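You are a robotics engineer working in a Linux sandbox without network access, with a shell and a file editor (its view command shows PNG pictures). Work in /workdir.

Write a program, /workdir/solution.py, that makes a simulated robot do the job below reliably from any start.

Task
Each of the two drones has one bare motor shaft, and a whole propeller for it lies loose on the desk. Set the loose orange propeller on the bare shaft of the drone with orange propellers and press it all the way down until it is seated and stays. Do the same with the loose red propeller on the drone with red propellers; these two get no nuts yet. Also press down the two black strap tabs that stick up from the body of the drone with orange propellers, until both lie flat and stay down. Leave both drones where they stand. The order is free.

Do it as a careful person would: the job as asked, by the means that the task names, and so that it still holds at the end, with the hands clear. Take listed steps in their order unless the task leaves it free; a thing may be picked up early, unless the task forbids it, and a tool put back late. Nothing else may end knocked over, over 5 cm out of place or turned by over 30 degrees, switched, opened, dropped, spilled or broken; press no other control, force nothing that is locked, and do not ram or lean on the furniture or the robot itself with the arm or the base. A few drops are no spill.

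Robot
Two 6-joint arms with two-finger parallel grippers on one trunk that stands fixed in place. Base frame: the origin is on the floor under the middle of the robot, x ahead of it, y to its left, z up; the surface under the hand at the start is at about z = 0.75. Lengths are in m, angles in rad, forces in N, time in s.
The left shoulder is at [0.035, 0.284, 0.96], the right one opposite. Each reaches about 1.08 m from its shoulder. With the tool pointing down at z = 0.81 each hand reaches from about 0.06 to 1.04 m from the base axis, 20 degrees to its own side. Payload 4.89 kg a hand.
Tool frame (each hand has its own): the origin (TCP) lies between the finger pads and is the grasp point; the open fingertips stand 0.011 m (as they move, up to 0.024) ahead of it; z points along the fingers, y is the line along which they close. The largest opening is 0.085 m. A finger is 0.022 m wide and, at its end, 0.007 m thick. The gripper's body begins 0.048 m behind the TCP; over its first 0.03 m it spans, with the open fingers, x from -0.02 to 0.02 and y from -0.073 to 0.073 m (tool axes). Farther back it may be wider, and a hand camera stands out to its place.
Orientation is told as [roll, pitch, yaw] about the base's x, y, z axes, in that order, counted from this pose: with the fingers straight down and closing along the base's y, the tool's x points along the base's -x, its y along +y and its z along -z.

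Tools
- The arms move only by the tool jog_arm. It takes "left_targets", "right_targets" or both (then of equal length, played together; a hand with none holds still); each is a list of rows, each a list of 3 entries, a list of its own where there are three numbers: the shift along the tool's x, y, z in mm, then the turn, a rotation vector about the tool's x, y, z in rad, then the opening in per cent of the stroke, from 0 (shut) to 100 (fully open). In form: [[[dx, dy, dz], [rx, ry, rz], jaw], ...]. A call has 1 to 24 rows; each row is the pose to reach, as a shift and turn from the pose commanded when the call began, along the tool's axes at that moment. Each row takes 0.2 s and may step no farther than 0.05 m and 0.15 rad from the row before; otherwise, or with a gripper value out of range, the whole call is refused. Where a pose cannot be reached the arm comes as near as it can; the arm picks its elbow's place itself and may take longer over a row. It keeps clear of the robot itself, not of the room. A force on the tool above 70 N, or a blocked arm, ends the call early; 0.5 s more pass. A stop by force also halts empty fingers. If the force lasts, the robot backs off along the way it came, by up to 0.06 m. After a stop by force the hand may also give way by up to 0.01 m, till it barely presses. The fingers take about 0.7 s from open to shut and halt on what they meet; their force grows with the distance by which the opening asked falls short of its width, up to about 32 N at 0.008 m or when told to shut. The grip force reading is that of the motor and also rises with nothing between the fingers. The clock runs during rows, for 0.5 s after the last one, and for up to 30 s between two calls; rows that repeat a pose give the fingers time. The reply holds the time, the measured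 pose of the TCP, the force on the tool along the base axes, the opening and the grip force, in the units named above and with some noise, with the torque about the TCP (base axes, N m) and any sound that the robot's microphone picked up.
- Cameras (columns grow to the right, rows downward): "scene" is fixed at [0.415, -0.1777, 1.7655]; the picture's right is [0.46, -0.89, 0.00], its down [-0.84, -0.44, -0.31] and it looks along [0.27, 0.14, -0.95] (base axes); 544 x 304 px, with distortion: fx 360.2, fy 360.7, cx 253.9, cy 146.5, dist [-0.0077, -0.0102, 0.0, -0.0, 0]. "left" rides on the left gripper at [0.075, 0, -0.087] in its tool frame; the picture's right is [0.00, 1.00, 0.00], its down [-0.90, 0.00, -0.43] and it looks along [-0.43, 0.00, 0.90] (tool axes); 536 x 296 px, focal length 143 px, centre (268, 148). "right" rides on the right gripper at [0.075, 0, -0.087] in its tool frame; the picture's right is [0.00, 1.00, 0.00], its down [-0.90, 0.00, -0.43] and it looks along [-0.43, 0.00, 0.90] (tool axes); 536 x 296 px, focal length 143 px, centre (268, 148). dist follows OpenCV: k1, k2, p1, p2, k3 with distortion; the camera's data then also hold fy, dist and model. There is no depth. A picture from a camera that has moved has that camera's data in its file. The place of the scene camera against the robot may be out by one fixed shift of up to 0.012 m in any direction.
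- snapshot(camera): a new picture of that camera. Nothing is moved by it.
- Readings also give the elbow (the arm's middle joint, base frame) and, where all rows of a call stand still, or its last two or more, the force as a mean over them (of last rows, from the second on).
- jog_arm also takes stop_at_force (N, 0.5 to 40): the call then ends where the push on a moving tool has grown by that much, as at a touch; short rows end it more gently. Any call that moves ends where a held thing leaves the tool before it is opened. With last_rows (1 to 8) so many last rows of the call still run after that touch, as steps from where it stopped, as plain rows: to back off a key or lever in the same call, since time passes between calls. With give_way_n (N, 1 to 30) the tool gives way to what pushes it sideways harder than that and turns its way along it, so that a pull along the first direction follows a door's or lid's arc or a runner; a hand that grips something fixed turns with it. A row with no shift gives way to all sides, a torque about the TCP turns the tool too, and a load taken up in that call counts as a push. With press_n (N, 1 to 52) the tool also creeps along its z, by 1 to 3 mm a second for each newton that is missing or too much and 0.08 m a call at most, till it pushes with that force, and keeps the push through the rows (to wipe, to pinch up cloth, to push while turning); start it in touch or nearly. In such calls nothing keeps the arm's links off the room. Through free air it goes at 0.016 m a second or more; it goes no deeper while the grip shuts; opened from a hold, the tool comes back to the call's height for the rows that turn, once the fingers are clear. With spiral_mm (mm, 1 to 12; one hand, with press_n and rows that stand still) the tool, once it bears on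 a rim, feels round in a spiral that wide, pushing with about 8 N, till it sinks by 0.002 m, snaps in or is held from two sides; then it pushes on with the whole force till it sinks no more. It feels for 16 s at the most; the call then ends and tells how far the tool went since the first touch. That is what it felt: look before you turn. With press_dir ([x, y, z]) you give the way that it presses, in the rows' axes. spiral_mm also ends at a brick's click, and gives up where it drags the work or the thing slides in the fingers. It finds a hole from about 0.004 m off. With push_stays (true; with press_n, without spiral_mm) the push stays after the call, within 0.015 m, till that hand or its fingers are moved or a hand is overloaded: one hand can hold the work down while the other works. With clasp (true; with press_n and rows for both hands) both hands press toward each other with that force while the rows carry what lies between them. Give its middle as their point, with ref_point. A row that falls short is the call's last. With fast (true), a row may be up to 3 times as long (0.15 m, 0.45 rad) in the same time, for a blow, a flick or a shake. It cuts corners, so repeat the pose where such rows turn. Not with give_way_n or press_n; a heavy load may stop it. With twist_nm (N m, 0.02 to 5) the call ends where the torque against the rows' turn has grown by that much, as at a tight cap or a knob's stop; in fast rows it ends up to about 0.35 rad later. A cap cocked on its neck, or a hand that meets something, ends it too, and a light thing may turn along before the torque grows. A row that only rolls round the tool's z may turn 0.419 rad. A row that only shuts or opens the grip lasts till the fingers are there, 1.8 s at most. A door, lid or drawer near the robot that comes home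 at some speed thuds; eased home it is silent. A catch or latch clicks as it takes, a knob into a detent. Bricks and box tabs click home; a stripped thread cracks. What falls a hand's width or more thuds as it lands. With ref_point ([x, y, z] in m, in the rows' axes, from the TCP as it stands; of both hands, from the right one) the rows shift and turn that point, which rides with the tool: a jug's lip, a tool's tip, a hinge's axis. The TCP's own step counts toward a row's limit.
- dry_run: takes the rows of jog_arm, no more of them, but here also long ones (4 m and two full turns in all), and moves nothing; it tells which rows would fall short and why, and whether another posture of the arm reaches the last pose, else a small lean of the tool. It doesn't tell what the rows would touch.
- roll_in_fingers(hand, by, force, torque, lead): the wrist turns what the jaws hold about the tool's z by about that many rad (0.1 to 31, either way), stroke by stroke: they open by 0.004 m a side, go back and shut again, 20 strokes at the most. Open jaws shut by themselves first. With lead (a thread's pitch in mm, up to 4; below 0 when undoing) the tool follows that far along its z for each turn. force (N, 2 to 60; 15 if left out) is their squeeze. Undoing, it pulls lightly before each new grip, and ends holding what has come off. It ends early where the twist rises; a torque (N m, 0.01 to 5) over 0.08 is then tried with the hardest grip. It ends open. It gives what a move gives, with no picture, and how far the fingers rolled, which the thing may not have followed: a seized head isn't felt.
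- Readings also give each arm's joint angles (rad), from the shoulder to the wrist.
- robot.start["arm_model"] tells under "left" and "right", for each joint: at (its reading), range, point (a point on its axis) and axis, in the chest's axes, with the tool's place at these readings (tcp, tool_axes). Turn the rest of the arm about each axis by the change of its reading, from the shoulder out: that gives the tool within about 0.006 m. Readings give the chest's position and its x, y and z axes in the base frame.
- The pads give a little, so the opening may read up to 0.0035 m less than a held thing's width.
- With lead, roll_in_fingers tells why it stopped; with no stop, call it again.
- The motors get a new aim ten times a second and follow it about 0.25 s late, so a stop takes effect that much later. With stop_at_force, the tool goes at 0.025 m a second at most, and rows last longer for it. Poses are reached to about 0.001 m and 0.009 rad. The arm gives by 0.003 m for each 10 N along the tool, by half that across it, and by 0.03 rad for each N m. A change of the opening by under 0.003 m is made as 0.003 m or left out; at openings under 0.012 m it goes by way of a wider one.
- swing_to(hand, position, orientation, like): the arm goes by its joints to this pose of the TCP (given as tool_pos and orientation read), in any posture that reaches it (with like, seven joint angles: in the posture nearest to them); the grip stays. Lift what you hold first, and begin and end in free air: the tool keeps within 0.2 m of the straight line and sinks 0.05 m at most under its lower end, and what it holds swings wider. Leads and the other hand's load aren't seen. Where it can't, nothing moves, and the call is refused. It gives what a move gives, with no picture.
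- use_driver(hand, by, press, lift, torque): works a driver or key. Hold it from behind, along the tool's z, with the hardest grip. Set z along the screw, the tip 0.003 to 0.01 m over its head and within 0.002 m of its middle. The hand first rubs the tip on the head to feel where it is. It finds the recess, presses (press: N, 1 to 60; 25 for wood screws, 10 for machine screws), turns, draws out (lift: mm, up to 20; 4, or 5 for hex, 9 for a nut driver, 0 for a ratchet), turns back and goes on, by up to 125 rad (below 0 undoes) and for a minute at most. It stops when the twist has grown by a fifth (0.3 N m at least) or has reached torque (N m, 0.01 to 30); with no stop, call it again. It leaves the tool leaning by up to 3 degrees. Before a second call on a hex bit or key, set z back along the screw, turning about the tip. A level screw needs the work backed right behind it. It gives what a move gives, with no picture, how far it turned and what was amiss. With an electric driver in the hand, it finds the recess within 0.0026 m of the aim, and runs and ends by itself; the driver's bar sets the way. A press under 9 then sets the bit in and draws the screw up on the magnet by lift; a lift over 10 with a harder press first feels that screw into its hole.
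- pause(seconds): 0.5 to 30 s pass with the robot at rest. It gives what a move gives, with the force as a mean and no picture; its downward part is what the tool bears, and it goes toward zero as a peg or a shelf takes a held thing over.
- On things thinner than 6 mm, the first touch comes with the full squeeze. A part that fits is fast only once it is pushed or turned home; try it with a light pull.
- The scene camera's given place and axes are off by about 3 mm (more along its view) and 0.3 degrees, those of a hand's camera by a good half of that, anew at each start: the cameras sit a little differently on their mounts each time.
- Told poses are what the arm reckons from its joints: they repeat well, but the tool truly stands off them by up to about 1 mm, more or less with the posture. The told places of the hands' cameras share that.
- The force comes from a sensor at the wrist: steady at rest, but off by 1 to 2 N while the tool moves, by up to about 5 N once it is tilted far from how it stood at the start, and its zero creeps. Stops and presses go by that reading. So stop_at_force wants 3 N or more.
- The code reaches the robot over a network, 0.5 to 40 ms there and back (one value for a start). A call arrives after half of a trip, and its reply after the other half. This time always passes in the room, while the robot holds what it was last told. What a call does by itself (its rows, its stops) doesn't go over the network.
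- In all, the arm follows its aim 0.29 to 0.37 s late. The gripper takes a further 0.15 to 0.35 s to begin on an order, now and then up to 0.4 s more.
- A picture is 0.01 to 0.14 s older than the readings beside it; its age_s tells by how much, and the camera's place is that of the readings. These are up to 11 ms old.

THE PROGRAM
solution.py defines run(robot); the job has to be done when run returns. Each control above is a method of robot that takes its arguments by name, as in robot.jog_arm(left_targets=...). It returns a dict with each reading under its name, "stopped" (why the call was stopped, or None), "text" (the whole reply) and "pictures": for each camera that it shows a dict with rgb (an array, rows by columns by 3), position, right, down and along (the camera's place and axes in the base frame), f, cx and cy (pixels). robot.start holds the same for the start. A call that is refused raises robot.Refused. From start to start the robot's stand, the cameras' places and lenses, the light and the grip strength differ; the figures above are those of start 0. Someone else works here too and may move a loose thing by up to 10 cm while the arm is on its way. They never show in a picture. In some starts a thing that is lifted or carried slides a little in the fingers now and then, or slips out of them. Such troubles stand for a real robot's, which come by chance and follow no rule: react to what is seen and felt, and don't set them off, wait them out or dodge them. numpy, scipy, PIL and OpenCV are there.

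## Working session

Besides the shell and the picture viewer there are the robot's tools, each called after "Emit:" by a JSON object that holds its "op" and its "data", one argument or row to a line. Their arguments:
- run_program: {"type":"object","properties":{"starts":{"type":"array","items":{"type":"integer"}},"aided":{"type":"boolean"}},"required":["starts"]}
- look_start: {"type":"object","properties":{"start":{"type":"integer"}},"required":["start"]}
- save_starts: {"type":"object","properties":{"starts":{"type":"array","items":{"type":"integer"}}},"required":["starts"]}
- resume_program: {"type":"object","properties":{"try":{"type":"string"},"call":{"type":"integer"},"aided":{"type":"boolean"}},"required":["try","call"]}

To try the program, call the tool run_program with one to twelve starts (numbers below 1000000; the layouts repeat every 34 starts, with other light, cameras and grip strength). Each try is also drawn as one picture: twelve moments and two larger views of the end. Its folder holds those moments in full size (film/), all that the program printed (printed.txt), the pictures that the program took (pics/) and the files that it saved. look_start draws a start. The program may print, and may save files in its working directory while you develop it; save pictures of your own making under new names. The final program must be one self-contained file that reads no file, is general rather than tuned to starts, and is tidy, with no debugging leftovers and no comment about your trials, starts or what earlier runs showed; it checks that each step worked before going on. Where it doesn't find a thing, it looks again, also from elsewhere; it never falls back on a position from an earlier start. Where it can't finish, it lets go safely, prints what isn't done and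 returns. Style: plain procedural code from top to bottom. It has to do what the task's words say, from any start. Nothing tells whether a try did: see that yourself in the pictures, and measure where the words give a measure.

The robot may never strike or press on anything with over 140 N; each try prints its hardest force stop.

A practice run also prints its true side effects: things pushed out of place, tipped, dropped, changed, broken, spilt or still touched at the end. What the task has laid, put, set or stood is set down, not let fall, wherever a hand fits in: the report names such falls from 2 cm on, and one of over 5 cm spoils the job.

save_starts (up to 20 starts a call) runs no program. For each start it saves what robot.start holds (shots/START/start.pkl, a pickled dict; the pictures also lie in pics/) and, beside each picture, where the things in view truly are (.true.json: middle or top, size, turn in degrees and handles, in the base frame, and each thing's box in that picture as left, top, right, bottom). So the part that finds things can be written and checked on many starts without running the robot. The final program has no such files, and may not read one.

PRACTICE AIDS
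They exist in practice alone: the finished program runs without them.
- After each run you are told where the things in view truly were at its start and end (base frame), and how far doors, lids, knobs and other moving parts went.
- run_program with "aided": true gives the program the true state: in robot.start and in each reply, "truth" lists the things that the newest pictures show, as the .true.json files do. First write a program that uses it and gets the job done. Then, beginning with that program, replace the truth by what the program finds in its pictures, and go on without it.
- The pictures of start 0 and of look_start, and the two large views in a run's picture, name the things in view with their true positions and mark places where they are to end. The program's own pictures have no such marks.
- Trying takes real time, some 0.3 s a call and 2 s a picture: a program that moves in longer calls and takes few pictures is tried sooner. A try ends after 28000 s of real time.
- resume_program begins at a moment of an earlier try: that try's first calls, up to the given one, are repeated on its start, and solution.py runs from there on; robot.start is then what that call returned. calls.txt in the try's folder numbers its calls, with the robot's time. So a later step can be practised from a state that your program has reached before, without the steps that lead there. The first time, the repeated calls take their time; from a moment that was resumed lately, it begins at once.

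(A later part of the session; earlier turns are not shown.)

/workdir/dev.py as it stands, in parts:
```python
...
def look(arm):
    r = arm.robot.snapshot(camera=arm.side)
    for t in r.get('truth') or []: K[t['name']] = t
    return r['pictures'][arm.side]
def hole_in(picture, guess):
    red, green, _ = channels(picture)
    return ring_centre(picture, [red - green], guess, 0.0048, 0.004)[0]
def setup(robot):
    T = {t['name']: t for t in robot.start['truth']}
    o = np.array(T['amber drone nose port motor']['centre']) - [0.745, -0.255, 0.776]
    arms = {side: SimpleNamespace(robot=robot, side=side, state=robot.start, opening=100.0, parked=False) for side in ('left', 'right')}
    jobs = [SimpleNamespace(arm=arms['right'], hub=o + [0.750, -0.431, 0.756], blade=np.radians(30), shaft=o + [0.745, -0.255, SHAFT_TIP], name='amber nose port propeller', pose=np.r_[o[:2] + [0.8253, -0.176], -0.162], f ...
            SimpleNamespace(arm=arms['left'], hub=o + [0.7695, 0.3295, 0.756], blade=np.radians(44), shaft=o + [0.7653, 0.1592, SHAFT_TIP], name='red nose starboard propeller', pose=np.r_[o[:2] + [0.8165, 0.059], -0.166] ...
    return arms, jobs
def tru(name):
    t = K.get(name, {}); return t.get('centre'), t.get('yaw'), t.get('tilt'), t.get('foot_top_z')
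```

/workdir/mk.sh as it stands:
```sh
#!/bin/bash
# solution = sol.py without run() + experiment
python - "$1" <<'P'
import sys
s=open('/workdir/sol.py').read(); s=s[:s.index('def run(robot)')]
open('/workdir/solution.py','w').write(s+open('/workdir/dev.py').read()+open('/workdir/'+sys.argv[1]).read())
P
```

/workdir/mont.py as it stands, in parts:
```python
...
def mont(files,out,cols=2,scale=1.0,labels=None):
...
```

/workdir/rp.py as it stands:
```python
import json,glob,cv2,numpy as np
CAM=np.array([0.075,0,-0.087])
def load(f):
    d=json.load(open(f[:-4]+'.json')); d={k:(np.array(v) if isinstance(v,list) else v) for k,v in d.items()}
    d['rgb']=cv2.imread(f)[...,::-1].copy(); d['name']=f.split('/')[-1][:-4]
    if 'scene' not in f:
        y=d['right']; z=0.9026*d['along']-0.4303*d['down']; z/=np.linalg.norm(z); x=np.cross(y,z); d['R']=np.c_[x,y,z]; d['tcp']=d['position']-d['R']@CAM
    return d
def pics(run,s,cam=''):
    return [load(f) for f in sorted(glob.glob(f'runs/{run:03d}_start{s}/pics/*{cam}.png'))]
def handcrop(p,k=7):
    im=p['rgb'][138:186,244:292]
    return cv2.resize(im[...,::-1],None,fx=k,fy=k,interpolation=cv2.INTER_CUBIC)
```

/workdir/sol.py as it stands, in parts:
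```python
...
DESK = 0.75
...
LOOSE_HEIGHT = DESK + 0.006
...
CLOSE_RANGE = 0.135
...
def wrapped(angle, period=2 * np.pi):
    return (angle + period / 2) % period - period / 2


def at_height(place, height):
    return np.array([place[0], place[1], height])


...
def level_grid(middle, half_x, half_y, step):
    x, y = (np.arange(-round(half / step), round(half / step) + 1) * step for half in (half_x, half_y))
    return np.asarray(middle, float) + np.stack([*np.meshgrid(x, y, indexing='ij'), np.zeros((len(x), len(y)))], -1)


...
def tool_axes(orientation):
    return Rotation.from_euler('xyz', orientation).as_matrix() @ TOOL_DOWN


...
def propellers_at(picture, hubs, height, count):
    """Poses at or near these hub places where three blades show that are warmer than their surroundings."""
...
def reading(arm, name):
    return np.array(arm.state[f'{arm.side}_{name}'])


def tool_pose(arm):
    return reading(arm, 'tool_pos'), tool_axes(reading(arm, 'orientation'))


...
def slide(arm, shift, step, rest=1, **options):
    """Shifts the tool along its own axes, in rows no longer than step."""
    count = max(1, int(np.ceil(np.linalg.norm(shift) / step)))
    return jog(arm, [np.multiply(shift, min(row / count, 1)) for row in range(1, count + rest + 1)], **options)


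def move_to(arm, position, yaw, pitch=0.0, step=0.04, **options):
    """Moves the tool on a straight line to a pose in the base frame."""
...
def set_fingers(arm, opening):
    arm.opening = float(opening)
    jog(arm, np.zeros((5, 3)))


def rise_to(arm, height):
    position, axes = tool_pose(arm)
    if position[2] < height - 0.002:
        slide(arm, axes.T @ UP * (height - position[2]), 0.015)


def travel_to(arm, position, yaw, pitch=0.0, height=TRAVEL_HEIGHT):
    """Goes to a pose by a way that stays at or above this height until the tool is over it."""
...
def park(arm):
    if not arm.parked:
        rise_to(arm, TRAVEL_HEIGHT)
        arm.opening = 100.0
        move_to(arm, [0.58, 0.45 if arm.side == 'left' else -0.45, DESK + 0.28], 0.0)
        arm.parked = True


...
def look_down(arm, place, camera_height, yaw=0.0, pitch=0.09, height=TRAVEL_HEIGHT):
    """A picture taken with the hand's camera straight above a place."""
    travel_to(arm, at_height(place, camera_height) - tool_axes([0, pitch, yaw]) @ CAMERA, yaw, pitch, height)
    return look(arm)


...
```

Emit:
{"op": "run_program", "data": {
  "starts": [3],
  "aided": true
}}

```text
start 3: the program ran to its end; ended at 161 s after 129 calls; force stops 1, the hardest at 70 N; side effects: amber drone prop2 on the floor; picture: runs/024_start3/film.png
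truly, at the start (base frame, m): amber drone nose port motor middle [0.695, -0.205, 0.776], turned to -0.0 degrees (shut 0.0, open 360.0); red drone nose starboard motor middle [0.715, 0.209, 0.776], turned to 0.0 degrees (shut 0.0, open 360.0); amber drone nose strap tab middle [0.789, -0.075, 0.808], turned to 70.0 degrees (shut 0.0, open 70.0); amber drone tail strap tab middle [0.814, -0.201, 0.817], turned to 70.0 degrees (shut 0.0, open 70.0); red drone nose strap tab middle [0.777, 0.147, 0.796], turned to -0.0 degrees (shut 0.0, open 70.0); red drone nose battery strap middle [0.772, 0.122, 0.79], slid to -0.0 (shut -0.003, open 0.003); red-propeller drone middle [0.767, 0.109, 0.777], turned -99.0 degrees; red tail starboard propeller middle [0.844, 0.199, 0.786], turned -90.0 degrees; tied strap bundle middle [0.831, 0.247, 0.77], turned -88.0 degrees; red drone tail starboard motor middle [0.847, 0.187, 0.776], turned to -0.3 degrees (shut 0.0, open 360.0); red drone tail battery strap middle [0.811, 0.09, 0.792], slid to -0.0 (shut -0.003, open 0.003); red nose starboard propeller middle [0.713, 0.371, 0.754], turned -90.0 degrees; red nose port propeller middle [0.69, 0.019, 0.786], turned -89.0 degrees; red drone tail strap tab middle [0.807, 0.065, 0.797], turned to -0.0 degrees (shut 0.0, open 70.0); red drone nose port motor middle [0.686, 0.031, 0.775], turned to 0.3 degrees (shut 0.0, open 360.0); red drone power socket middle [0.865, 0.099, 0.807], turned to 8.0 degrees (shut -15.0, open 45.0)
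truly, at the end (base frame, m): amber drone nose port motor middle [0.692, -0.196, 0.776], turned to 0.0 degrees (shut 0.0, open 360.0); red drone nose starboard motor middle [0.72, 0.22, 0.776], turned to 0.0 degrees (shut 0.0, open 360.0); amber drone nose strap tab middle [0.789, -0.067, 0.808], turned to 70.0 degrees (shut 0.0, open 70.0); amber drone tail strap tab middle [0.812, -0.194, 0.817], turned to 70.0 degrees (shut 0.0, open 70.0); red nose starboard propeller middle [0.71, 0.369, 0.754], turned -91.0 degrees; drone video goggles middle [0.743, -0.592, 0.801], turned -20.0 degrees; padded pouch middle [0.88, -0.374, 0.77]; amber tail port propeller middle [0.815, -0.214, 0.788], turned -91.0 degrees; tied strap bundle middle [0.832, 0.256, 0.77], turned -89.0 degrees; yellow battery black lead middle [0.893, 0.498, 0.758]; yellow battery red lead middle [0.901, 0.499, 0.762]; amber drone tail port motor middle [0.825, -0.221, 0.776], turned to -0.0 degrees (shut 0.0, open 360.0); yellow battery plug middle [0.899, 0.424, 0.754], turned -180.0 degrees; red drone nose strap tab middle [0.78, 0.156, 0.796], turned to -0.0 degrees (shut 0.0, open 70.0); yellow battery middle [0.895, 0.6, 0.768], turned -90.0 degrees; red drone nose battery strap middle [0.775, 0.132, 0.79], slid to -0.0 (shut -0.003, open 0.003)
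truly, parts that move: amber drone nose port motor turns from 0 (shut) to 360 (open) degrees: -0 at the start, -0 to -0 on the way, 0 at the end; red drone nose starboard motor turns from 0 (shut) to 360 (open) degrees: 0 at the start, 0 to 0 on the way, 0 at the end; amber drone nose strap tab turns from 0 (shut) to 70 (open) degrees: 70 at the start, 70 to 70 on the way, 70 at the end; amber drone tail strap tab turns from 0 (shut) to 70 (open) degrees: 70 at the start, 70 to 70 on the way, 70 at the end; red drone nose strap tab turns from 0 (shut) to 70 (open) degrees: -0 at the start, -0 to -0 on the way, -0 at the end; red drone nose battery strap slides from -3 (shut) to 3 (open) mm: -0 at the start, -0 to -0 on the way, -0 at the end; red drone tail starboard motor turns from 0 (shut) to 360 (open) degrees: -0.3 at the start, -0.3 to -0.1 on the way, -0.3 at the end; red drone tail battery strap slides from -3 (shut) to 3 (open) mm: -0 at the start, -0 to -0 on the way, -0 at the end
right c [-0.4  -0.22] res [-0.01  0.   -0.08  0.02  0.12  0.08  0.   -0.09 -0.04 -0.01] hub [0.9  0.37]
  STOP stopped in row 3 (right hand): the held thing left the tool; the commanded pose is now the measured one [ 0.72 -0.37  0.79] 0.0555
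 touch 10.8 w 0.076 0.0555 F [0.  0.5 0.1] held [ -4.37 -27.94] turn 7.2 (0, [0.753, 0.761])
  STOP stopped in row 3 (right hand): the force on the tool passed its limit at 70 N (the readings are from after the stop); the commanded pose is now the measured one [ 0.72 -0.38  0.78] 0.0663
 touch 10.8 w 0.0753 0.0663 F [0.6 0.7 2.7] held [ 14.13 -27.49] turn -36.3 (28, [0.727, 0.804])
 touch 30.1 w 0.017 0.0105 F [7.5 4.3 7.8] held [  1.98 -39.06] turn 34.9 (70, [0.745, 0.851])
left c [-0.52 -1.17] res [ 0.   -0.06 -0.09 -0.13 -0.02  0.1  -0.14  0.15  0.24 -0.05] hub [ 0.13 -0.38]
 touch 10.0 w 0.0753 0.0753 F [0.9 0.5 0.8] held [  1.03 -26.7 ] turn -0.4 (0, [0.769, 0.778])
 touch 10.4 w 0.0753 0.0753 F [0.8 1.1 3.1] held [  0.91 -26.53] turn -0.7 (1, [0.768, 0.778])
 touch 10.0 w 0.0756 0.0756 F [-0.1  0.1  0.2] held [  0.8  -26.63] turn -0.4 (1, [0.769, 0.779])
```

```bash
cd /workdir; cat > v1.py <<'E'
from rp import *; from mont import mont
ims=[];lab=[]
for cam in ('right','left'):
    P=pics(24,3,cam)[7:]
    for p in P[:3]+P[5:8]: ims.append(np.ascontiguousarray(p['rgb'][100:230,178:358,::-1])); lab.append(f"{p['name']} {p['tcp'][2]:.3f}")
mont(ims,'view/a.png',3,2.8,lab)
E
python v1.py
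```

```text
(no output)
```

View /workdir/view/a.png

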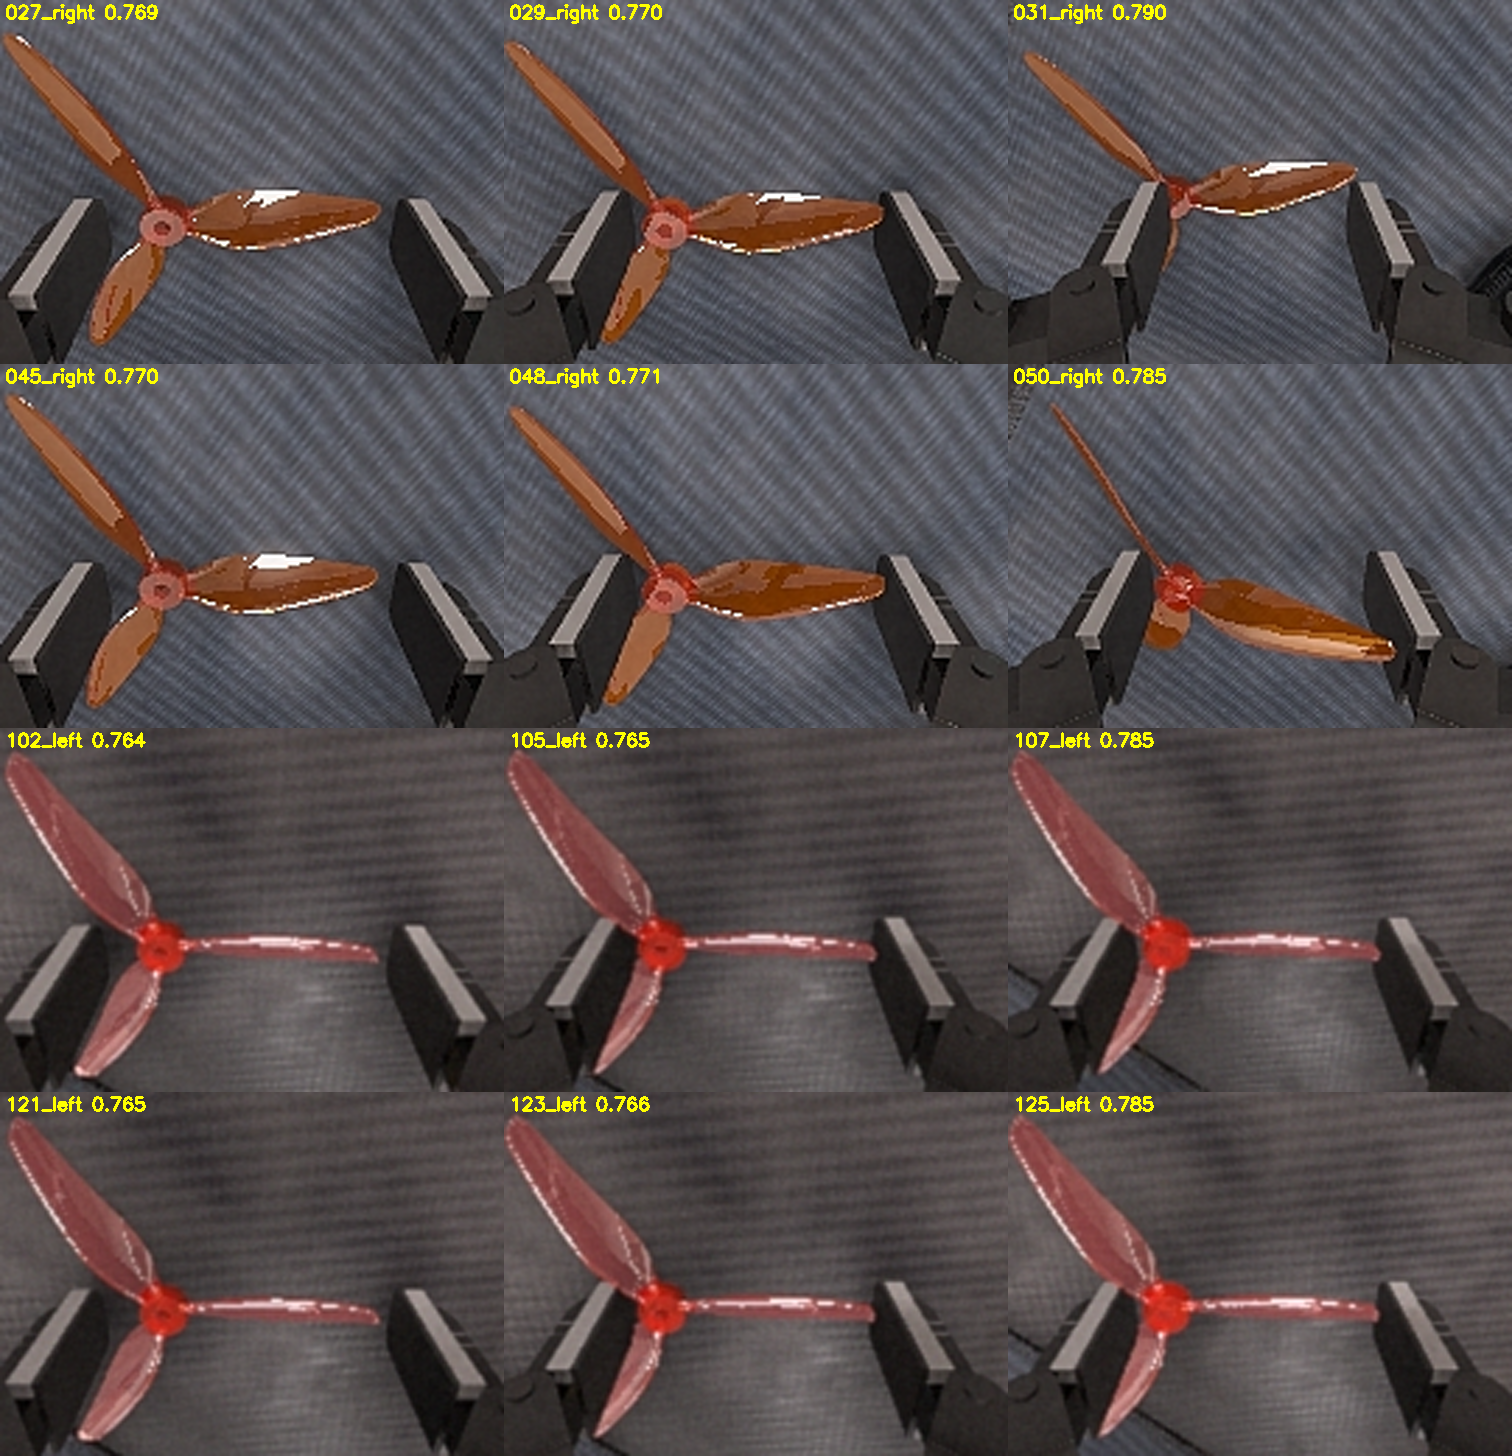

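```bash
cd /workdir; cat >> dev.py <<'E'
def top_view(arm, hub, yaw):
    p = look_down(arm, hub, DESK + CLOSE_RANGE, yaw, 0.0, 0.80)
    pose, score = propellers_at(p, level_grid(hub, 0.012, 0.012, 0.004).reshape(-1, 3), LOOSE_HEIGHT, 1)[0]
    return hole_in(p, at_height(pose, LOOSE_HEIGHT)), pose[2], tool_pose(arm)[1]
def calibrate(arm, hub, yaws):
    A = []; b = []
    for yaw in yaws:
        rise_to(arm, 0.80); hub, ang, R = top_view(arm, hub, yaw); A.append(np.c_[np.eye(2), R[:2, :2]]); b.append(hub[:2])
    x, *_ = np.linalg.lstsq(np.vstack(A), np.hstack(b), rcond=None)
    return np.r_[x[2:], 0], hub
E
cat > e21.py <<'E'
def run(robot):
    arms, jobs = setup(robot)
    for j in jobs:
        arm = j.arm; hub = j.hub; yaw = j.blade - np.pi / 2
        travel_to(arm, at_height(hub, 0.88), 0)
        c, hub = calibrate(arm, hub, [yaw + 2.1, yaw])
        print(arm.side, 'c', c[:2] * 1000)
        for k in range(3):
            arm.opening = 94.0
            hub, ang, R = top_view(arm, hub, yaw); yaw = yaw + wrapped(ang - np.pi / 2 - yaw, 2 * np.pi / 3); true = hub - R @ c
            R = tool_axes([0, 0, yaw]); p = true + R @ [0, 0.0265, 0]
            move_to(arm, at_height(p, j.floor + 0.030), yaw); p1, R1 = tool_pose(arm); w0 = reading(arm, 'grip_width')
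            move_to(arm, at_height(p, j.floor + 0.005), yaw, step=0.003, stop_at_force=4); z = reading(arm, 'tool_pos')[2]
            look(arm); p1, R1 = tool_pose(arm); set_fingers(arm, 0); look(arm)
            p0, R0 = tool_pose(arm); w = reading(arm, 'grip_width'); F = reading(arm, 'force')
            slide(arm, [0, 0, -0.02], 0.01); look(arm); t = tru(j.name); w2 = reading(arm, 'grip_width')
            print(' touch %.1f shut %.1f' % ((z - j.floor) * 1000, (p0[2] - j.floor) * 1000), 'w', w0, w, w2, 'F', F, t[2:], 'before', (R1.T @ (true - p1))[:2] * 1000, end='')
            if w2 < 0.072: print('FAIL'); set_fingers(arm, 100); break
            slide(arm, [0, 0, 0.021], 0.004, stop_at_force=3); p0, R0 = tool_pose(arm); set_fingers(arm, 100); slide(arm, [0, 0, -0.025], 0.02)
            hub, ang, R = top_view(arm, hub, yaw)
            print(' held', (R0.T @ (hub - R @ c - p0))[:2] * 1000, 'turn %.1f' % np.degrees(wrapped(ang - np.pi / 2 - yaw, 2 * np.pi / 3)))
        park(arm)
E
./mk.sh e21.py
```

```text
(no output)
```

Emit:
{"op": "run_program", "data": {
  "starts": [3,2],
  "aided": true
}}

```text
start 3: the program ran to its end; ended at 93 s after 72 calls; force stops 0; side effects: none; picture: runs/025_start3/film.png
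truly, at the start (base frame, m): amber drone nose port motor middle [0.695, -0.205, 0.776], turned to -0.0 degrees (shut 0.0, open 360.0); red drone nose starboard motor middle [0.715, 0.209, 0.776], turned to 0.0 degrees (shut 0.0, open 360.0); amber drone nose strap tab middle [0.789, -0.075, 0.808], turned to 70.0 degrees (shut 0.0, open 70.0); amber drone tail strap tab middle [0.814, -0.201, 0.817], turned to 70.0 degrees (shut 0.0, open 70.0); red drone nose strap tab middle [0.777, 0.147, 0.796], turned to -0.0 degrees (shut 0.0, open 70.0); red drone nose battery strap middle [0.772, 0.122, 0.79], slid to -0.0 (shut -0.003, open 0.003); red-propeller drone middle [0.767, 0.109, 0.777], turned -99.0 degrees; red tail starboard propeller middle [0.844, 0.199, 0.786], turned -90.0 degrees; tied strap bundle middle [0.831, 0.247, 0.77], turned -88.0 degrees; red drone tail starboard motor middle [0.847, 0.187, 0.776], turned to -0.3 degrees (shut 0.0, open 360.0); red drone tail battery strap middle [0.811, 0.09, 0.792], slid to -0.0 (shut -0.003, open 0.003); red nose starboard propeller middle [0.713, 0.371, 0.754], turned -90.0 degrees; red nose port propeller middle [0.69, 0.019, 0.786], turned -89.0 degrees; red drone tail strap tab middle [0.807, 0.065, 0.797], turned to -0.0 degrees (shut 0.0, open 70.0); red drone nose port motor middle [0.686, 0.031, 0.775], turned to 0.3 degrees (shut 0.0, open 360.0); red drone power socket middle [0.865, 0.099, 0.807], turned to 8.0 degrees (shut -15.0, open 45.0)
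truly, at the end (base frame, m): amber drone nose port motor middle [0.695, -0.205, 0.776], turned to -0.0 degrees (shut 0.0, open 360.0); red drone nose starboard motor middle [0.715, 0.209, 0.776], turned to 0.0 degrees (shut 0.0, open 360.0); amber drone nose strap tab middle [0.79, -0.075, 0.808], turned to 70.0 degrees (shut 0.0, open 70.0); amber drone tail strap tab middle [0.814, -0.201, 0.817], turned to 70.0 degrees (shut 0.0, open 70.0); amber nose port propeller middle [0.704, -0.392, 0.757], turned -90.0 degrees; red nose starboard propeller middle [0.711, 0.37, 0.754], turned -90.0 degrees; drone video goggles middle [0.743, -0.592, 0.801], turned -20.0 degrees; padded pouch middle [0.87, -0.377, 0.77]; amber tail port propeller middle [0.818, -0.221, 0.788], turned -90.0 degrees; yellow battery black lead middle [0.893, 0.498, 0.758]; tied strap bundle middle [0.831, 0.247, 0.77], turned -88.0 degrees; amber drone tail port motor middle [0.827, -0.228, 0.776], turned to 0.0 degrees (shut 0.0, open 360.0); yellow battery red lead middle [0.901, 0.499, 0.762]; yellow battery plug middle [0.899, 0.424, 0.754], turned -180.0 degrees; red drone nose strap tab middle [0.777, 0.147, 0.796], turned to -0.0 degrees (shut 0.0, open 70.0); yellow battery middle [0.895, 0.6, 0.768], turned -90.0 degrees
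truly, parts that move: amber drone nose port motor turns from 0 (shut) to 360 (open) degrees: -0 at the start, -0 to -0 on the way, -0 at the end; red drone nose starboard motor turns from 0 (shut) to 360 (open) degrees: 0 at the start, 0 to 0 on the way, 0 at the end; amber drone nose strap tab turns from 0 (shut) to 70 (open) degrees: 70 at the start, 70 to 70 on the way, 70 at the end; amber drone tail strap tab turns from 0 (shut) to 70 (open) degrees: 70 at the start, 70 to 70 on the way, 70 at the end; red drone nose strap tab turns from 0 (shut) to 70 (open) degrees: -0 at the start, -0 to -0 on the way, -0 at the end; red drone nose battery strap slides from -3 (shut) to 3 (open) mm: -0 at the start, -0 to -0 on the way, -0 at the end; red drone tail starboard motor turns from 0 (shut) to 360 (open) degrees: -0.3 at the start, -0.3 to -0.3 on the way, -0.3 at the end; red drone tail battery strap slides from -3 (shut) to 3 (open) mm: -0 at the start, -0 to -0 on the way, 0 at the end
right c [-0.42 -0.23]
  STOP stopped in row 3 (right hand): the held thing left the tool; the commanded pose is now the measured one [ 0.72 -0.37  0.79] 0.0
 touch 20.2 shut 31.0 w 0.0803 0.0 0.0 F [-11.7  -3.7  23.8] (0, [0.753, 0.761]) before [  0.04 -26.85]FAIL
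left c [-0.25 -1.05]
 touch 12.3 shut 14.4 w 0.0803 0.0756 0.0756 F [ 0.1 -0.2  6.2] (0, [0.767, 0.775]) before [  0.41 -26.49] held [  0.59 -26.85] turn 0.0
 touch 12.2 shut 14.3 w 0.0803 0.0756 0.0756 F [-0.8  0.2  5.3] (1, [0.766, 0.776]) before [  0.09 -26.55] held [  0.48 -26.69] turn -0.7
 touch 12.2 shut 14.3 w 0.0803 0.0756 0.0756 F [-0.2  0.3  4.7] (0, [0.767, 0.776]) before [ -0.05 -26.67] held [  0.47 -26.84] turn -0.4

start 2: the program ran to its end; ended at 89 s after 71 calls; force stops 0; side effects: none; picture: runs/025_start2/film.png
truly, at the start (base frame, m): amber drone nose port motor middle [0.745, -0.205, 0.776], turned to -0.0 degrees (shut 0.0, open 360.0); red drone nose starboard motor middle [0.765, 0.209, 0.776], turned to 0.0 degrees (shut 0.0, open 360.0); amber drone nose strap tab middle [0.839, -0.075, 0.808], turned to 70.0 degrees (shut 0.0, open 70.0); amber drone tail strap tab middle [0.864, -0.201, 0.817], turned to 70.0 degrees (shut 0.0, open 70.0); amber nose port propeller middle [0.75, -0.396, 0.757], turned -90.0 degrees; red drone nose strap tab middle [0.827, 0.147, 0.796], turned to -0.0 degrees (shut 0.0, open 70.0); red drone nose battery strap middle [0.822, 0.122, 0.79], slid to -0.0 (shut -0.003, open 0.003); red nose port propeller middle [0.74, 0.019, 0.786], turned -89.0 degrees; amber drone nose battery strap middle [0.831, -0.13, 0.797], slid to -0.0 (shut -0.003, open 0.003); red drone nose port motor middle [0.736, 0.031, 0.775], turned to 0.3 degrees (shut 0.0, open 360.0); red-propeller drone middle [0.817, 0.109, 0.777], turned -99.0 degrees; amber-propeller drone middle [0.825, -0.126, 0.777], turned -99.0 degrees; red drone tail battery strap middle [0.861, 0.09, 0.792], slid to -0.0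 (shut -0.003, open 0.003); amber tail port propeller middle [0.868, -0.221, 0.788], turned -90.0 degrees; red drone tail strap tab middle [0.857, 0.065, 0.797], turned to -0.0 degrees (shut 0.0, open 70.0); red nose starboard propeller middle [0.763, 0.371, 0.754], turned -90.0 degrees
truly, at the end (base frame, m): amber drone nose port motor middle [0.745, -0.205, 0.776], turned to -0.0 degrees (shut 0.0, open 360.0); red drone nose starboard motor middle [0.765, 0.209, 0.776], turned to 0.0 degrees (shut 0.0, open 360.0); amber drone nose strap tab middle [0.839, -0.075, 0.808], turned to 70.0 degrees (shut 0.0, open 70.0); amber drone tail strap tab middle [0.864, -0.201, 0.817], turned to 70.0 degrees (shut 0.0, open 70.0); amber nose port propeller middle [0.751, -0.397, 0.757], turned -86.0 degrees; red nose starboard propeller middle [0.757, 0.375, 0.754], turned -96.0 degrees; drone video goggles middle [0.793, -0.592, 0.801], turned -20.0 degrees; padded pouch middle [0.92, -0.377, 0.77]; amber tail port propeller middle [0.868, -0.221, 0.788], turned -90.0 degrees; tied strap bundle middle [0.881, 0.246, 0.77], turned -88.0 degrees
truly, parts that move: amber drone nose port motor turns from 0 (shut) to 360 (open) degrees: -0 at the start, -0 to -0 on the way, -0 at the end; red drone nose starboard motor turns from 0 (shut) to 360 (open) degrees: 0 at the start, 0 to 0 on the way, 0 at the end; amber drone nose strap tab turns from 0 (shut) to 70 (open) degrees: 70 at the start, 70 to 70 on the way, 70 at the end; amber drone tail strap tab turns from 0 (shut) to 70 (open) degrees: 70 at the start, 70 to 70 on the way, 70 at the end; red drone nose strap tab turns from 0 (shut) to 70 (open) degrees: -0 at the start, -0 to -0 on the way, -0 at the end;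 red drone nose battery strap slides from -3 (shut) to 3 (open) mm: -0 at the start, -0 to -0 on the way, -0 at the end; amber drone nose battery strap slides from -3 (shut) to 3 (open) mm: -0 at the start, -0 to -0 on the way, -0 at the end; red drone nose port motor turns from 0 (shut) to 360 (open) degrees: 0.3 at the start, 0.3 to 0.3 on the way, 0.3 at the end
right c [1.18 0.5 ]
 touch 12.9 shut 14.8 w 0.0803 0.0763 0.0763 F [2.  0.2 4.4] (0, [0.771, 0.779]) before [  0.46 -27.02] held [  0.12 -26.68] turn 2.1
 touch 13.0 shut 14.9 w 0.0803 0.0763 0.0763 F [-0.8 -0.4  4.1] (1, [0.769, 0.781]) before [ -0.17 -26.17] held [ -0.64 -26.83] turn 0.7
 touch 13.3 shut 14.9 w 0.0799 0.0763 0.0763 F [-0.2 -1.1  5. ] (0, [0.77, 0.78]) before [ -0.34 -26.71] held [ -0.35 -26.53] turn 1.8
left c [0.53 0.42]
 touch 12.8 shut 15.4 w 0.0803 0.0752 0.0698 F [ 1.3 -0.3  5.6] (7, [0.753, 0.776]) before [  0.94 -26.38]FAIL
```

```bash
cd /workdir; cat > v1.py <<'E'
from rp import *; from mont import mont
ims=[];lab=[]
for s,cam in ((3,'right'),(2,'left')):
    P=pics(25,s,cam)[4:]
    for p in P[:3]: ims.append(np.ascontiguousarray(p['rgb'][100:230,178:358,::-1])); lab.append(f"{p['name']} {p['tcp'][2]:.3f}")
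mont(ims,'view/a.png',3,2.8,lab)
E
python v1.py
```

```text
(no output)
```

View /workdir/view/a.png

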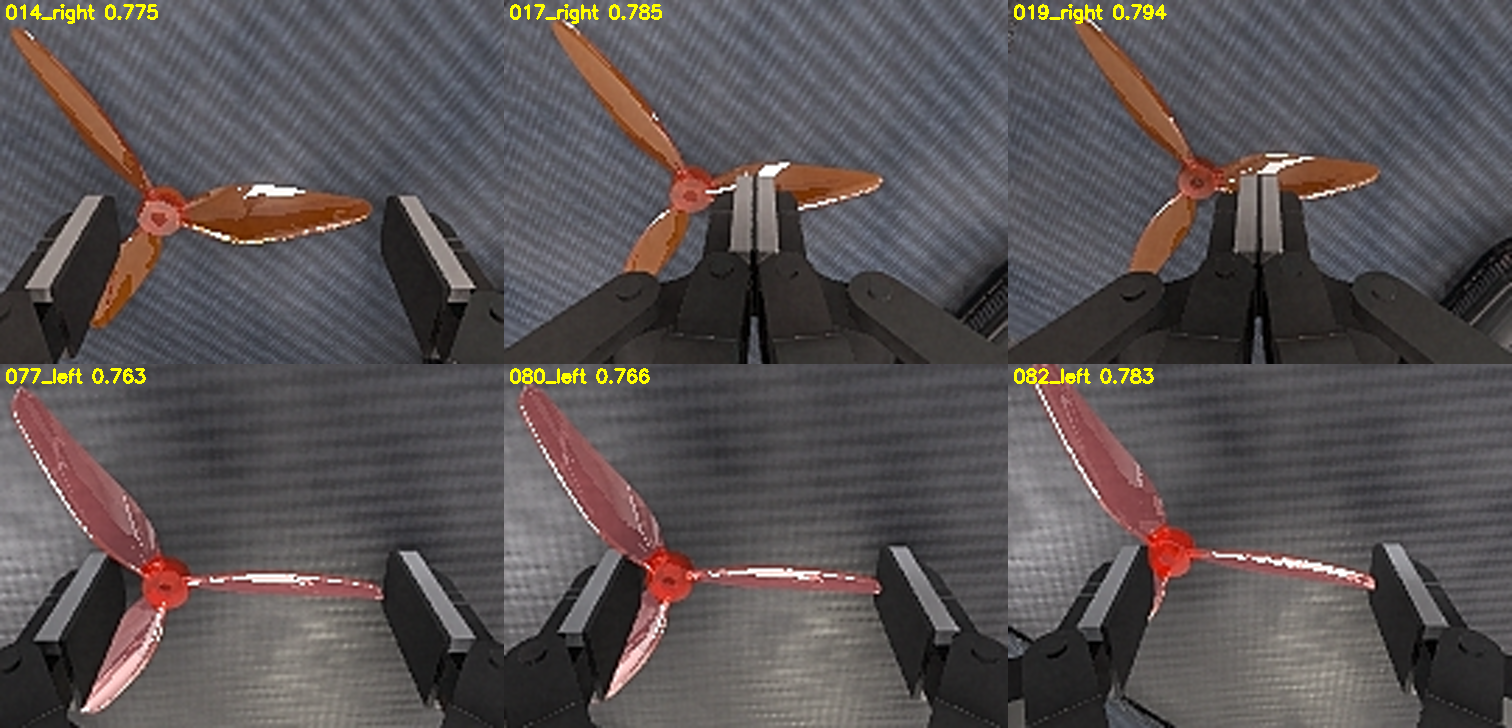

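```bash
cd /workdir; for s in 0 1; do echo == $s; grep -E "probe|lifted|shut|STOP|press |^red|^orange" runs/023_start$s/printed.txt | awk '/probe/{printf "p%s:%s/%s ", $3, $(NF-6)=="depth"?$(NF-5):gensub(/.*depth ([-0-9.]+).*/,"\\1",1), $NF; next}{print ""; printf "%s", $0}' | cut -c1-330; done
```

```text
== 0

  shut 0.0135 [10.73 -2.58] [11.75 -2.54] 19.1
  lifted 0.0135 [10.59 -2.25] [11.61 -2.2 ] 21.0p0:7.0/0.0132 
  press depth 16.2 False 0.0132
  press depth 16.5 False 0.0132
orange False 20.1 88.0
  shut 0.0135 [12.12  0.53] [11.14  0.37] 45.9
  lifted 0.0135 [12.55  0.55] [11.56  0.39] 47.7p0:1.4/0.0135 p1:1.3/0.0135 p2:1.1/0.0129 p3:1.2/0.0129 p4:1.2/0.0129 
  shut 0.0135 [12.94  0.62] [12.84  0.88] 44.0
  lifted 0.0135 [12.67  0.66] [12.57  0.91] 48.0p0:1.6/0.0135 p1:1.7/0.0135 
  shut 0.0129 [13.29  0.28] [12.5   0.52] 30.2
  lifted 0.0129 [13.35  0.3 ] [12.56  0.54] 33.2p0:1.4/0.0129 p1:1.4/0.0129 p2:1.4/0.0129 p3:1.5/0.0129 p4:1.4/0.0129 p5:1.2/0.0129 p6:1.5/0.0129 p7:1.0/0.0123 
  shut 0.0135 [10.88  0.96] [9.71 0.87] 35.2
  lifted 0.0135 [11.33  0.76] [10.15  0.67] 41.0p0:1.4/0.0135 p1:1.2/0.0132 p2:1.4/0.0132 p3:1.4/0.0132 p4:1.4/0.0132 p5:1.3/0.0132 p6:1.3/0.0132 p7:1.5/0.0132 p8:1.5/0.0132 
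  STOP stopped in row 3 (left hand): the held thing left the tool; the commanded pose is now the measured one [0.8263 0.2014 0.8414] 0.0
red False 562.6 92.4
== 1

  shut 0.0136 [11.88 -0.66] [12.7  -0.39] 22.0
  lifted 0.0136 [12.29 -0.71] [13.11 -0.44] 21.6p0:1.5/0.0136 p1:1.3/0.0136 p2:1.3/0.0136 p3:0.2/0.0136 p4:1.3/0.0136 p5:1.7/0.0133 p6:-1.2/0.0133 p7:0.5/0.0133 p8:2.0/0.0133 p9:0.4/0.0133 p10:2.2/0.0133 p11:2.5/0.0133 
  STOP stopped in row 3 (right hand): the held thing left the tool; the commanded pose is now the measured one [ 0.7323 -0.215   0.8416] 0.0
  shut 0.0143 [ 9.11 -0.64] [10.73 -0.15] 24.1
  lifted 0.0136 [ 9.38 -0.66] [11.   -0.17] 29.0p0:4.8/0.0136 p1:4.9/0.0136 p2:4.8/0.0136 p3:5.1/0.0136 p4:5.1/0.0136 p5:4.9/0.0136 p6:4.8/0.0136 p7:5.6/0.0136 p8:3.7/0.0136 p9:7.1/0.0133 
  press depth 9.8 False 0.0133
  press depth 10.1 False 0.0133
orange False 17.9 375.9
  shut 0.0133 [13.32 -0.42] [12.69 -0.21] 41.7
  lifted 0.0133 [13.39  0.04] [12.76  0.25] 49.7
  shut 0.0136 [12.39 -0.07] [11.58  0.17] 32.6
  lifted 0.0136 [12.68 -0.26] [ 1.187e+01 -1.000e-02] 42.0p0:2.6/0.0136 p1:1.7/0.0136 p2:2.0/0.0136 p3:7.7/0.0136 
  press depth 18.9 True 0.0136
red True 498.6 380.5
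```

```bash
cd /workdir; cat > e22.py <<'E'
def run(robot):
    arms, jobs = setup(robot)
    for j in jobs:
        arm = j.arm; hub = j.hub; blade = j.blade; arm.opening = 28.0
        travel_to(arm, at_height(hub, 0.88), 0)
        c, hub = calibrate(arm, hub, [blade - 2.1, blade])
        print(arm.side, 'c', c[:2] * 1000); zt = None
        for h, psi in ((1, 0), (2.5, 0), (4, 0), (2.5, 8), (2.5, -8), (4, 12), (4, -12), (5.5, 0)):
            arm.opening = 28.0
            hub, ang, R = top_view(arm, hub, blade); blade = blade + wrapped(ang - blade, 2 * np.pi / 3); true = hub - R @ c
            yaw = blade + np.radians(psi); R = tool_axes([0, 0, yaw]); p = true - R @ [0.018, 0, 0]
            move_to(arm, at_height(p, j.floor + 0.040), yaw)
            if zt is None:
                move_to(arm, at_height(p, j.floor + 0.018), yaw, step=0.003, stop_at_force=4); zt = reading(arm, 'tool_pos')[2]; rise_to(arm, j.floor + 0.04)
            move_to(arm, at_height(p, zt + h / 1000), yaw, step=0.004)
            arm.opening = 20.0; slide(arm, [0.012, 0, 0], 0.002); F = reading(arm, 'force'); set_fingers(arm, 0); w = reading(arm, 'grip_width'); p0, R0 = tool_pose(arm)
            slide(arm, [0, 0, -0.012], 0.006); look(arm); t = tru(j.name); w2 = reading(arm, 'grip_width')
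            slide(arm, [0, 0, 0.012], 0.006); p1, R1 = tool_pose(arm); set_fingers(arm, 22); slide(arm, [-0.003, 0, 0], 0.003); slide(arm, [0, 0, -0.02], 0.02)
            hub, ang, R = top_view(arm, hub, blade)
            print(' h %.1f(%.1f) psi %d' % (h, (p0[2] - zt) * 1000, psi), 'w', w, w2, 'tilt', t[2], 'held', (R1.T @ (hub - R @ c - p1))[:2] * 1000, 'psi %.1f' % np.degrees(wrapped(yaw - ang, 2 * np.pi / 3)))
            blade = blade + wrapped(ang - blade, 2 * np.pi / 3)
        park(arm)
E
./mk.sh e22.py
```

```text
(no output)
```

Emit:
{"op": "run_program", "data": {
  "starts": [3],
  "aided": true
}}

```text
start 3: the program ran to its end; ended at 317 s after 255 calls; force stops 0; side effects: none; picture: runs/026_start3/film.png
truly, at the start (base frame, m): amber drone nose port motor middle [0.695, -0.205, 0.776], turned to -0.0 degrees (shut 0.0, open 360.0); red drone nose starboard motor middle [0.715, 0.209, 0.776], turned to 0.0 degrees (shut 0.0, open 360.0); amber drone nose strap tab middle [0.789, -0.075, 0.808], turned to 70.0 degrees (shut 0.0, open 70.0); amber drone tail strap tab middle [0.814, -0.201, 0.817], turned to 70.0 degrees (shut 0.0, open 70.0); red drone nose strap tab middle [0.777, 0.147, 0.796], turned to -0.0 degrees (shut 0.0, open 70.0); red drone nose battery strap middle [0.772, 0.122, 0.79], slid to -0.0 (shut -0.003, open 0.003); red-propeller drone middle [0.767, 0.109, 0.777], turned -99.0 degrees; red tail starboard propeller middle [0.844, 0.199, 0.786], turned -90.0 degrees; tied strap bundle middle [0.831, 0.247, 0.77], turned -88.0 degrees; red drone tail starboard motor middle [0.847, 0.187, 0.776], turned to -0.3 degrees (shut 0.0, open 360.0); red drone tail battery strap middle [0.811,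 0.09, 0.792], slid to -0.0 (shut -0.003, open 0.003); red nose starboard propeller middle [0.713, 0.371, 0.754], turned -90.0 degrees; red nose port propeller middle [0.69, 0.019, 0.786], turned -89.0 degrees; red drone tail strap tab middle [0.807, 0.065, 0.797], turned to -0.0 degrees (shut 0.0, open 70.0); red drone nose port motor middle [0.686, 0.031, 0.775], turned to 0.3 degrees (shut 0.0, open 360.0); red drone power socket middle [0.865, 0.099, 0.807], turned to 8.0 degrees (shut -15.0, open 45.0)
truly, at the end (base frame, m): amber drone nose port motor middle [0.695, -0.205, 0.776], turned to -0.0 degrees (shut 0.0, open 360.0); red drone nose starboard motor middle [0.715, 0.209, 0.776], turned to 0.0 degrees (shut 0.0, open 360.0); amber drone nose strap tab middle [0.789, -0.075, 0.808], turned to 70.0 degrees (shut 0.0, open 70.0); amber drone tail strap tab middle [0.814, -0.201, 0.817], turned to 70.0 degrees (shut 0.0, open 70.0); amber nose port propeller middle [0.698, -0.431, 0.757], turned -30.0 degrees; red nose starboard propeller middle [0.679, 0.374, 0.754], turned -177.0 degrees; drone video goggles middle [0.743, -0.592, 0.801], turned -20.0 degrees; padded pouch middle [0.87, -0.377, 0.77]; amber tail port propeller middle [0.818, -0.221, 0.788], turned -90.0 degrees; amber drone tail port motor middle [0.827, -0.228, 0.776], turned to -0.0 degrees (shut 0.0, open 360.0); tied strap bundle middle [0.831, 0.247, 0.77], turned -88.0 degrees; yellow battery black lead middle [0.893, 0.498, 0.758]; yellow battery red lead middle [0.901, 0.499, 0.762]; yellow battery plug middle [0.899, 0.424, 0.754], turned -180.0 degrees; red drone nose strap tab middle [0.777, 0.147, 0.796], turned to -0.0 degrees (shut 0.0, open 70.0); yellow battery middle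 [0.895, 0.6, 0.768], turned -90.0 degrees
truly, parts that move: amber drone nose port motor turns from 0 (shut) to 360 (open) degrees: -0 at the start, -0 to -0 on the way, -0 at the end; red drone nose starboard motor turns from 0 (shut) to 360 (open) degrees: 0 at the start, 0 to 0 on the way, 0 at the end; amber drone nose strap tab turns from 0 (shut) to 70 (open) degrees: 70 at the start, 70 to 70 on the way, 70 at the end; amber drone tail strap tab turns from 0 (shut) to 70 (open) degrees: 70 at the start, 70 to 70 on the way, 70 at the end; red drone nose strap tab turns from 0 (shut) to 70 (open) degrees: -0 at the start, -0 to -0 on the way, -0 at the end; red drone nose battery strap slides from -3 (shut) to 3 (open) mm: -0 at the start, -0 to -0 on the way, -0 at the end; red drone tail starboard motor turns from 0 (shut) to 360 (open) degrees: -0.3 at the start, -0.3 to -0.3 on the way, -0.3 at the end; red drone tail battery strap slides from -3 (shut) to 3 (open) mm: -0 at the start, -0 to -0 on the way, -0 at the end
right c [-0.36 -0.41]
 h 1.0(1.0) psi 0 w 0.0136 0.0136 tilt 0 held [11.24 -0.95] psi -1.8
 h 2.5(2.9) psi 0 w 0.0136 0.0136 tilt 0 held [10.86 -0.85] psi -2.9
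 h 4.0(4.5) psi 0 w 0.0127 0.0127 tilt 0 held [11.51 -0.83] psi -13.1
 h 2.5(4.5) psi 8 w 0.0077 0.0037 tilt 34 held [19.4  -2.75] psi -11.6
 h 2.5(3.5) psi -8 w 0.0133 0.0133 tilt 0 held [10.44 -0.95] psi -9.8
 h 4.0(3.5) psi 12 w 0.0136 0.0136 tilt 0 held [11.3 -1.1] psi -6.5
 h 4.0(5.5) psi -12 w 0.0136 0.0136 tilt 1 held [ 9.49 -0.63] psi -13.8
  STOP stopped in row 3 (right hand): the held thing left the tool; the commanded pose is now the measured one [ 0.69 -0.41  0.79] 0.0
 h 5.5(7.5) psi 0 w 0.0 0.0 tilt 0 held [10.76 -0.  ] psi -1.4
left c [-0.54 -1.26]
 h 1.0(1.7) psi 0 w 0.0133 0.0133 tilt 5 held [12.19 -0.62] psi 10.1
 h 2.5(3.0) psi 0 w 0.0133 0.0133 tilt 1 held [11.53 -0.47] psi 11.3
 h 4.0(4.2) psi 0 w 0.0133 0.0133 tilt 1 held [10.43 -0.39] psi 17.1
 h 2.5(2.4) psi 8 w 0.0136 0.0136 tilt 2 held [ 9.26 -1.05] psi 7.6
 h 2.5(2.7) psi -8 w 0.0133 0.0133 tilt 0 held [10.86 -0.46] psi 11.9
 h 4.0(3.9) psi 12 w 0.0136 0.0136 tilt 1 held [10.28 -0.59] psi 13.9
 h 4.0(3.8) psi -12 w 0.0136 0.0136 tilt 0 held [10.88 -0.27] psi 3.6
 h 5.5(5.2) psi 0 w 0.0136 0.0136 tilt 1 held [ 9.06 -0.52] psi 11.9
```

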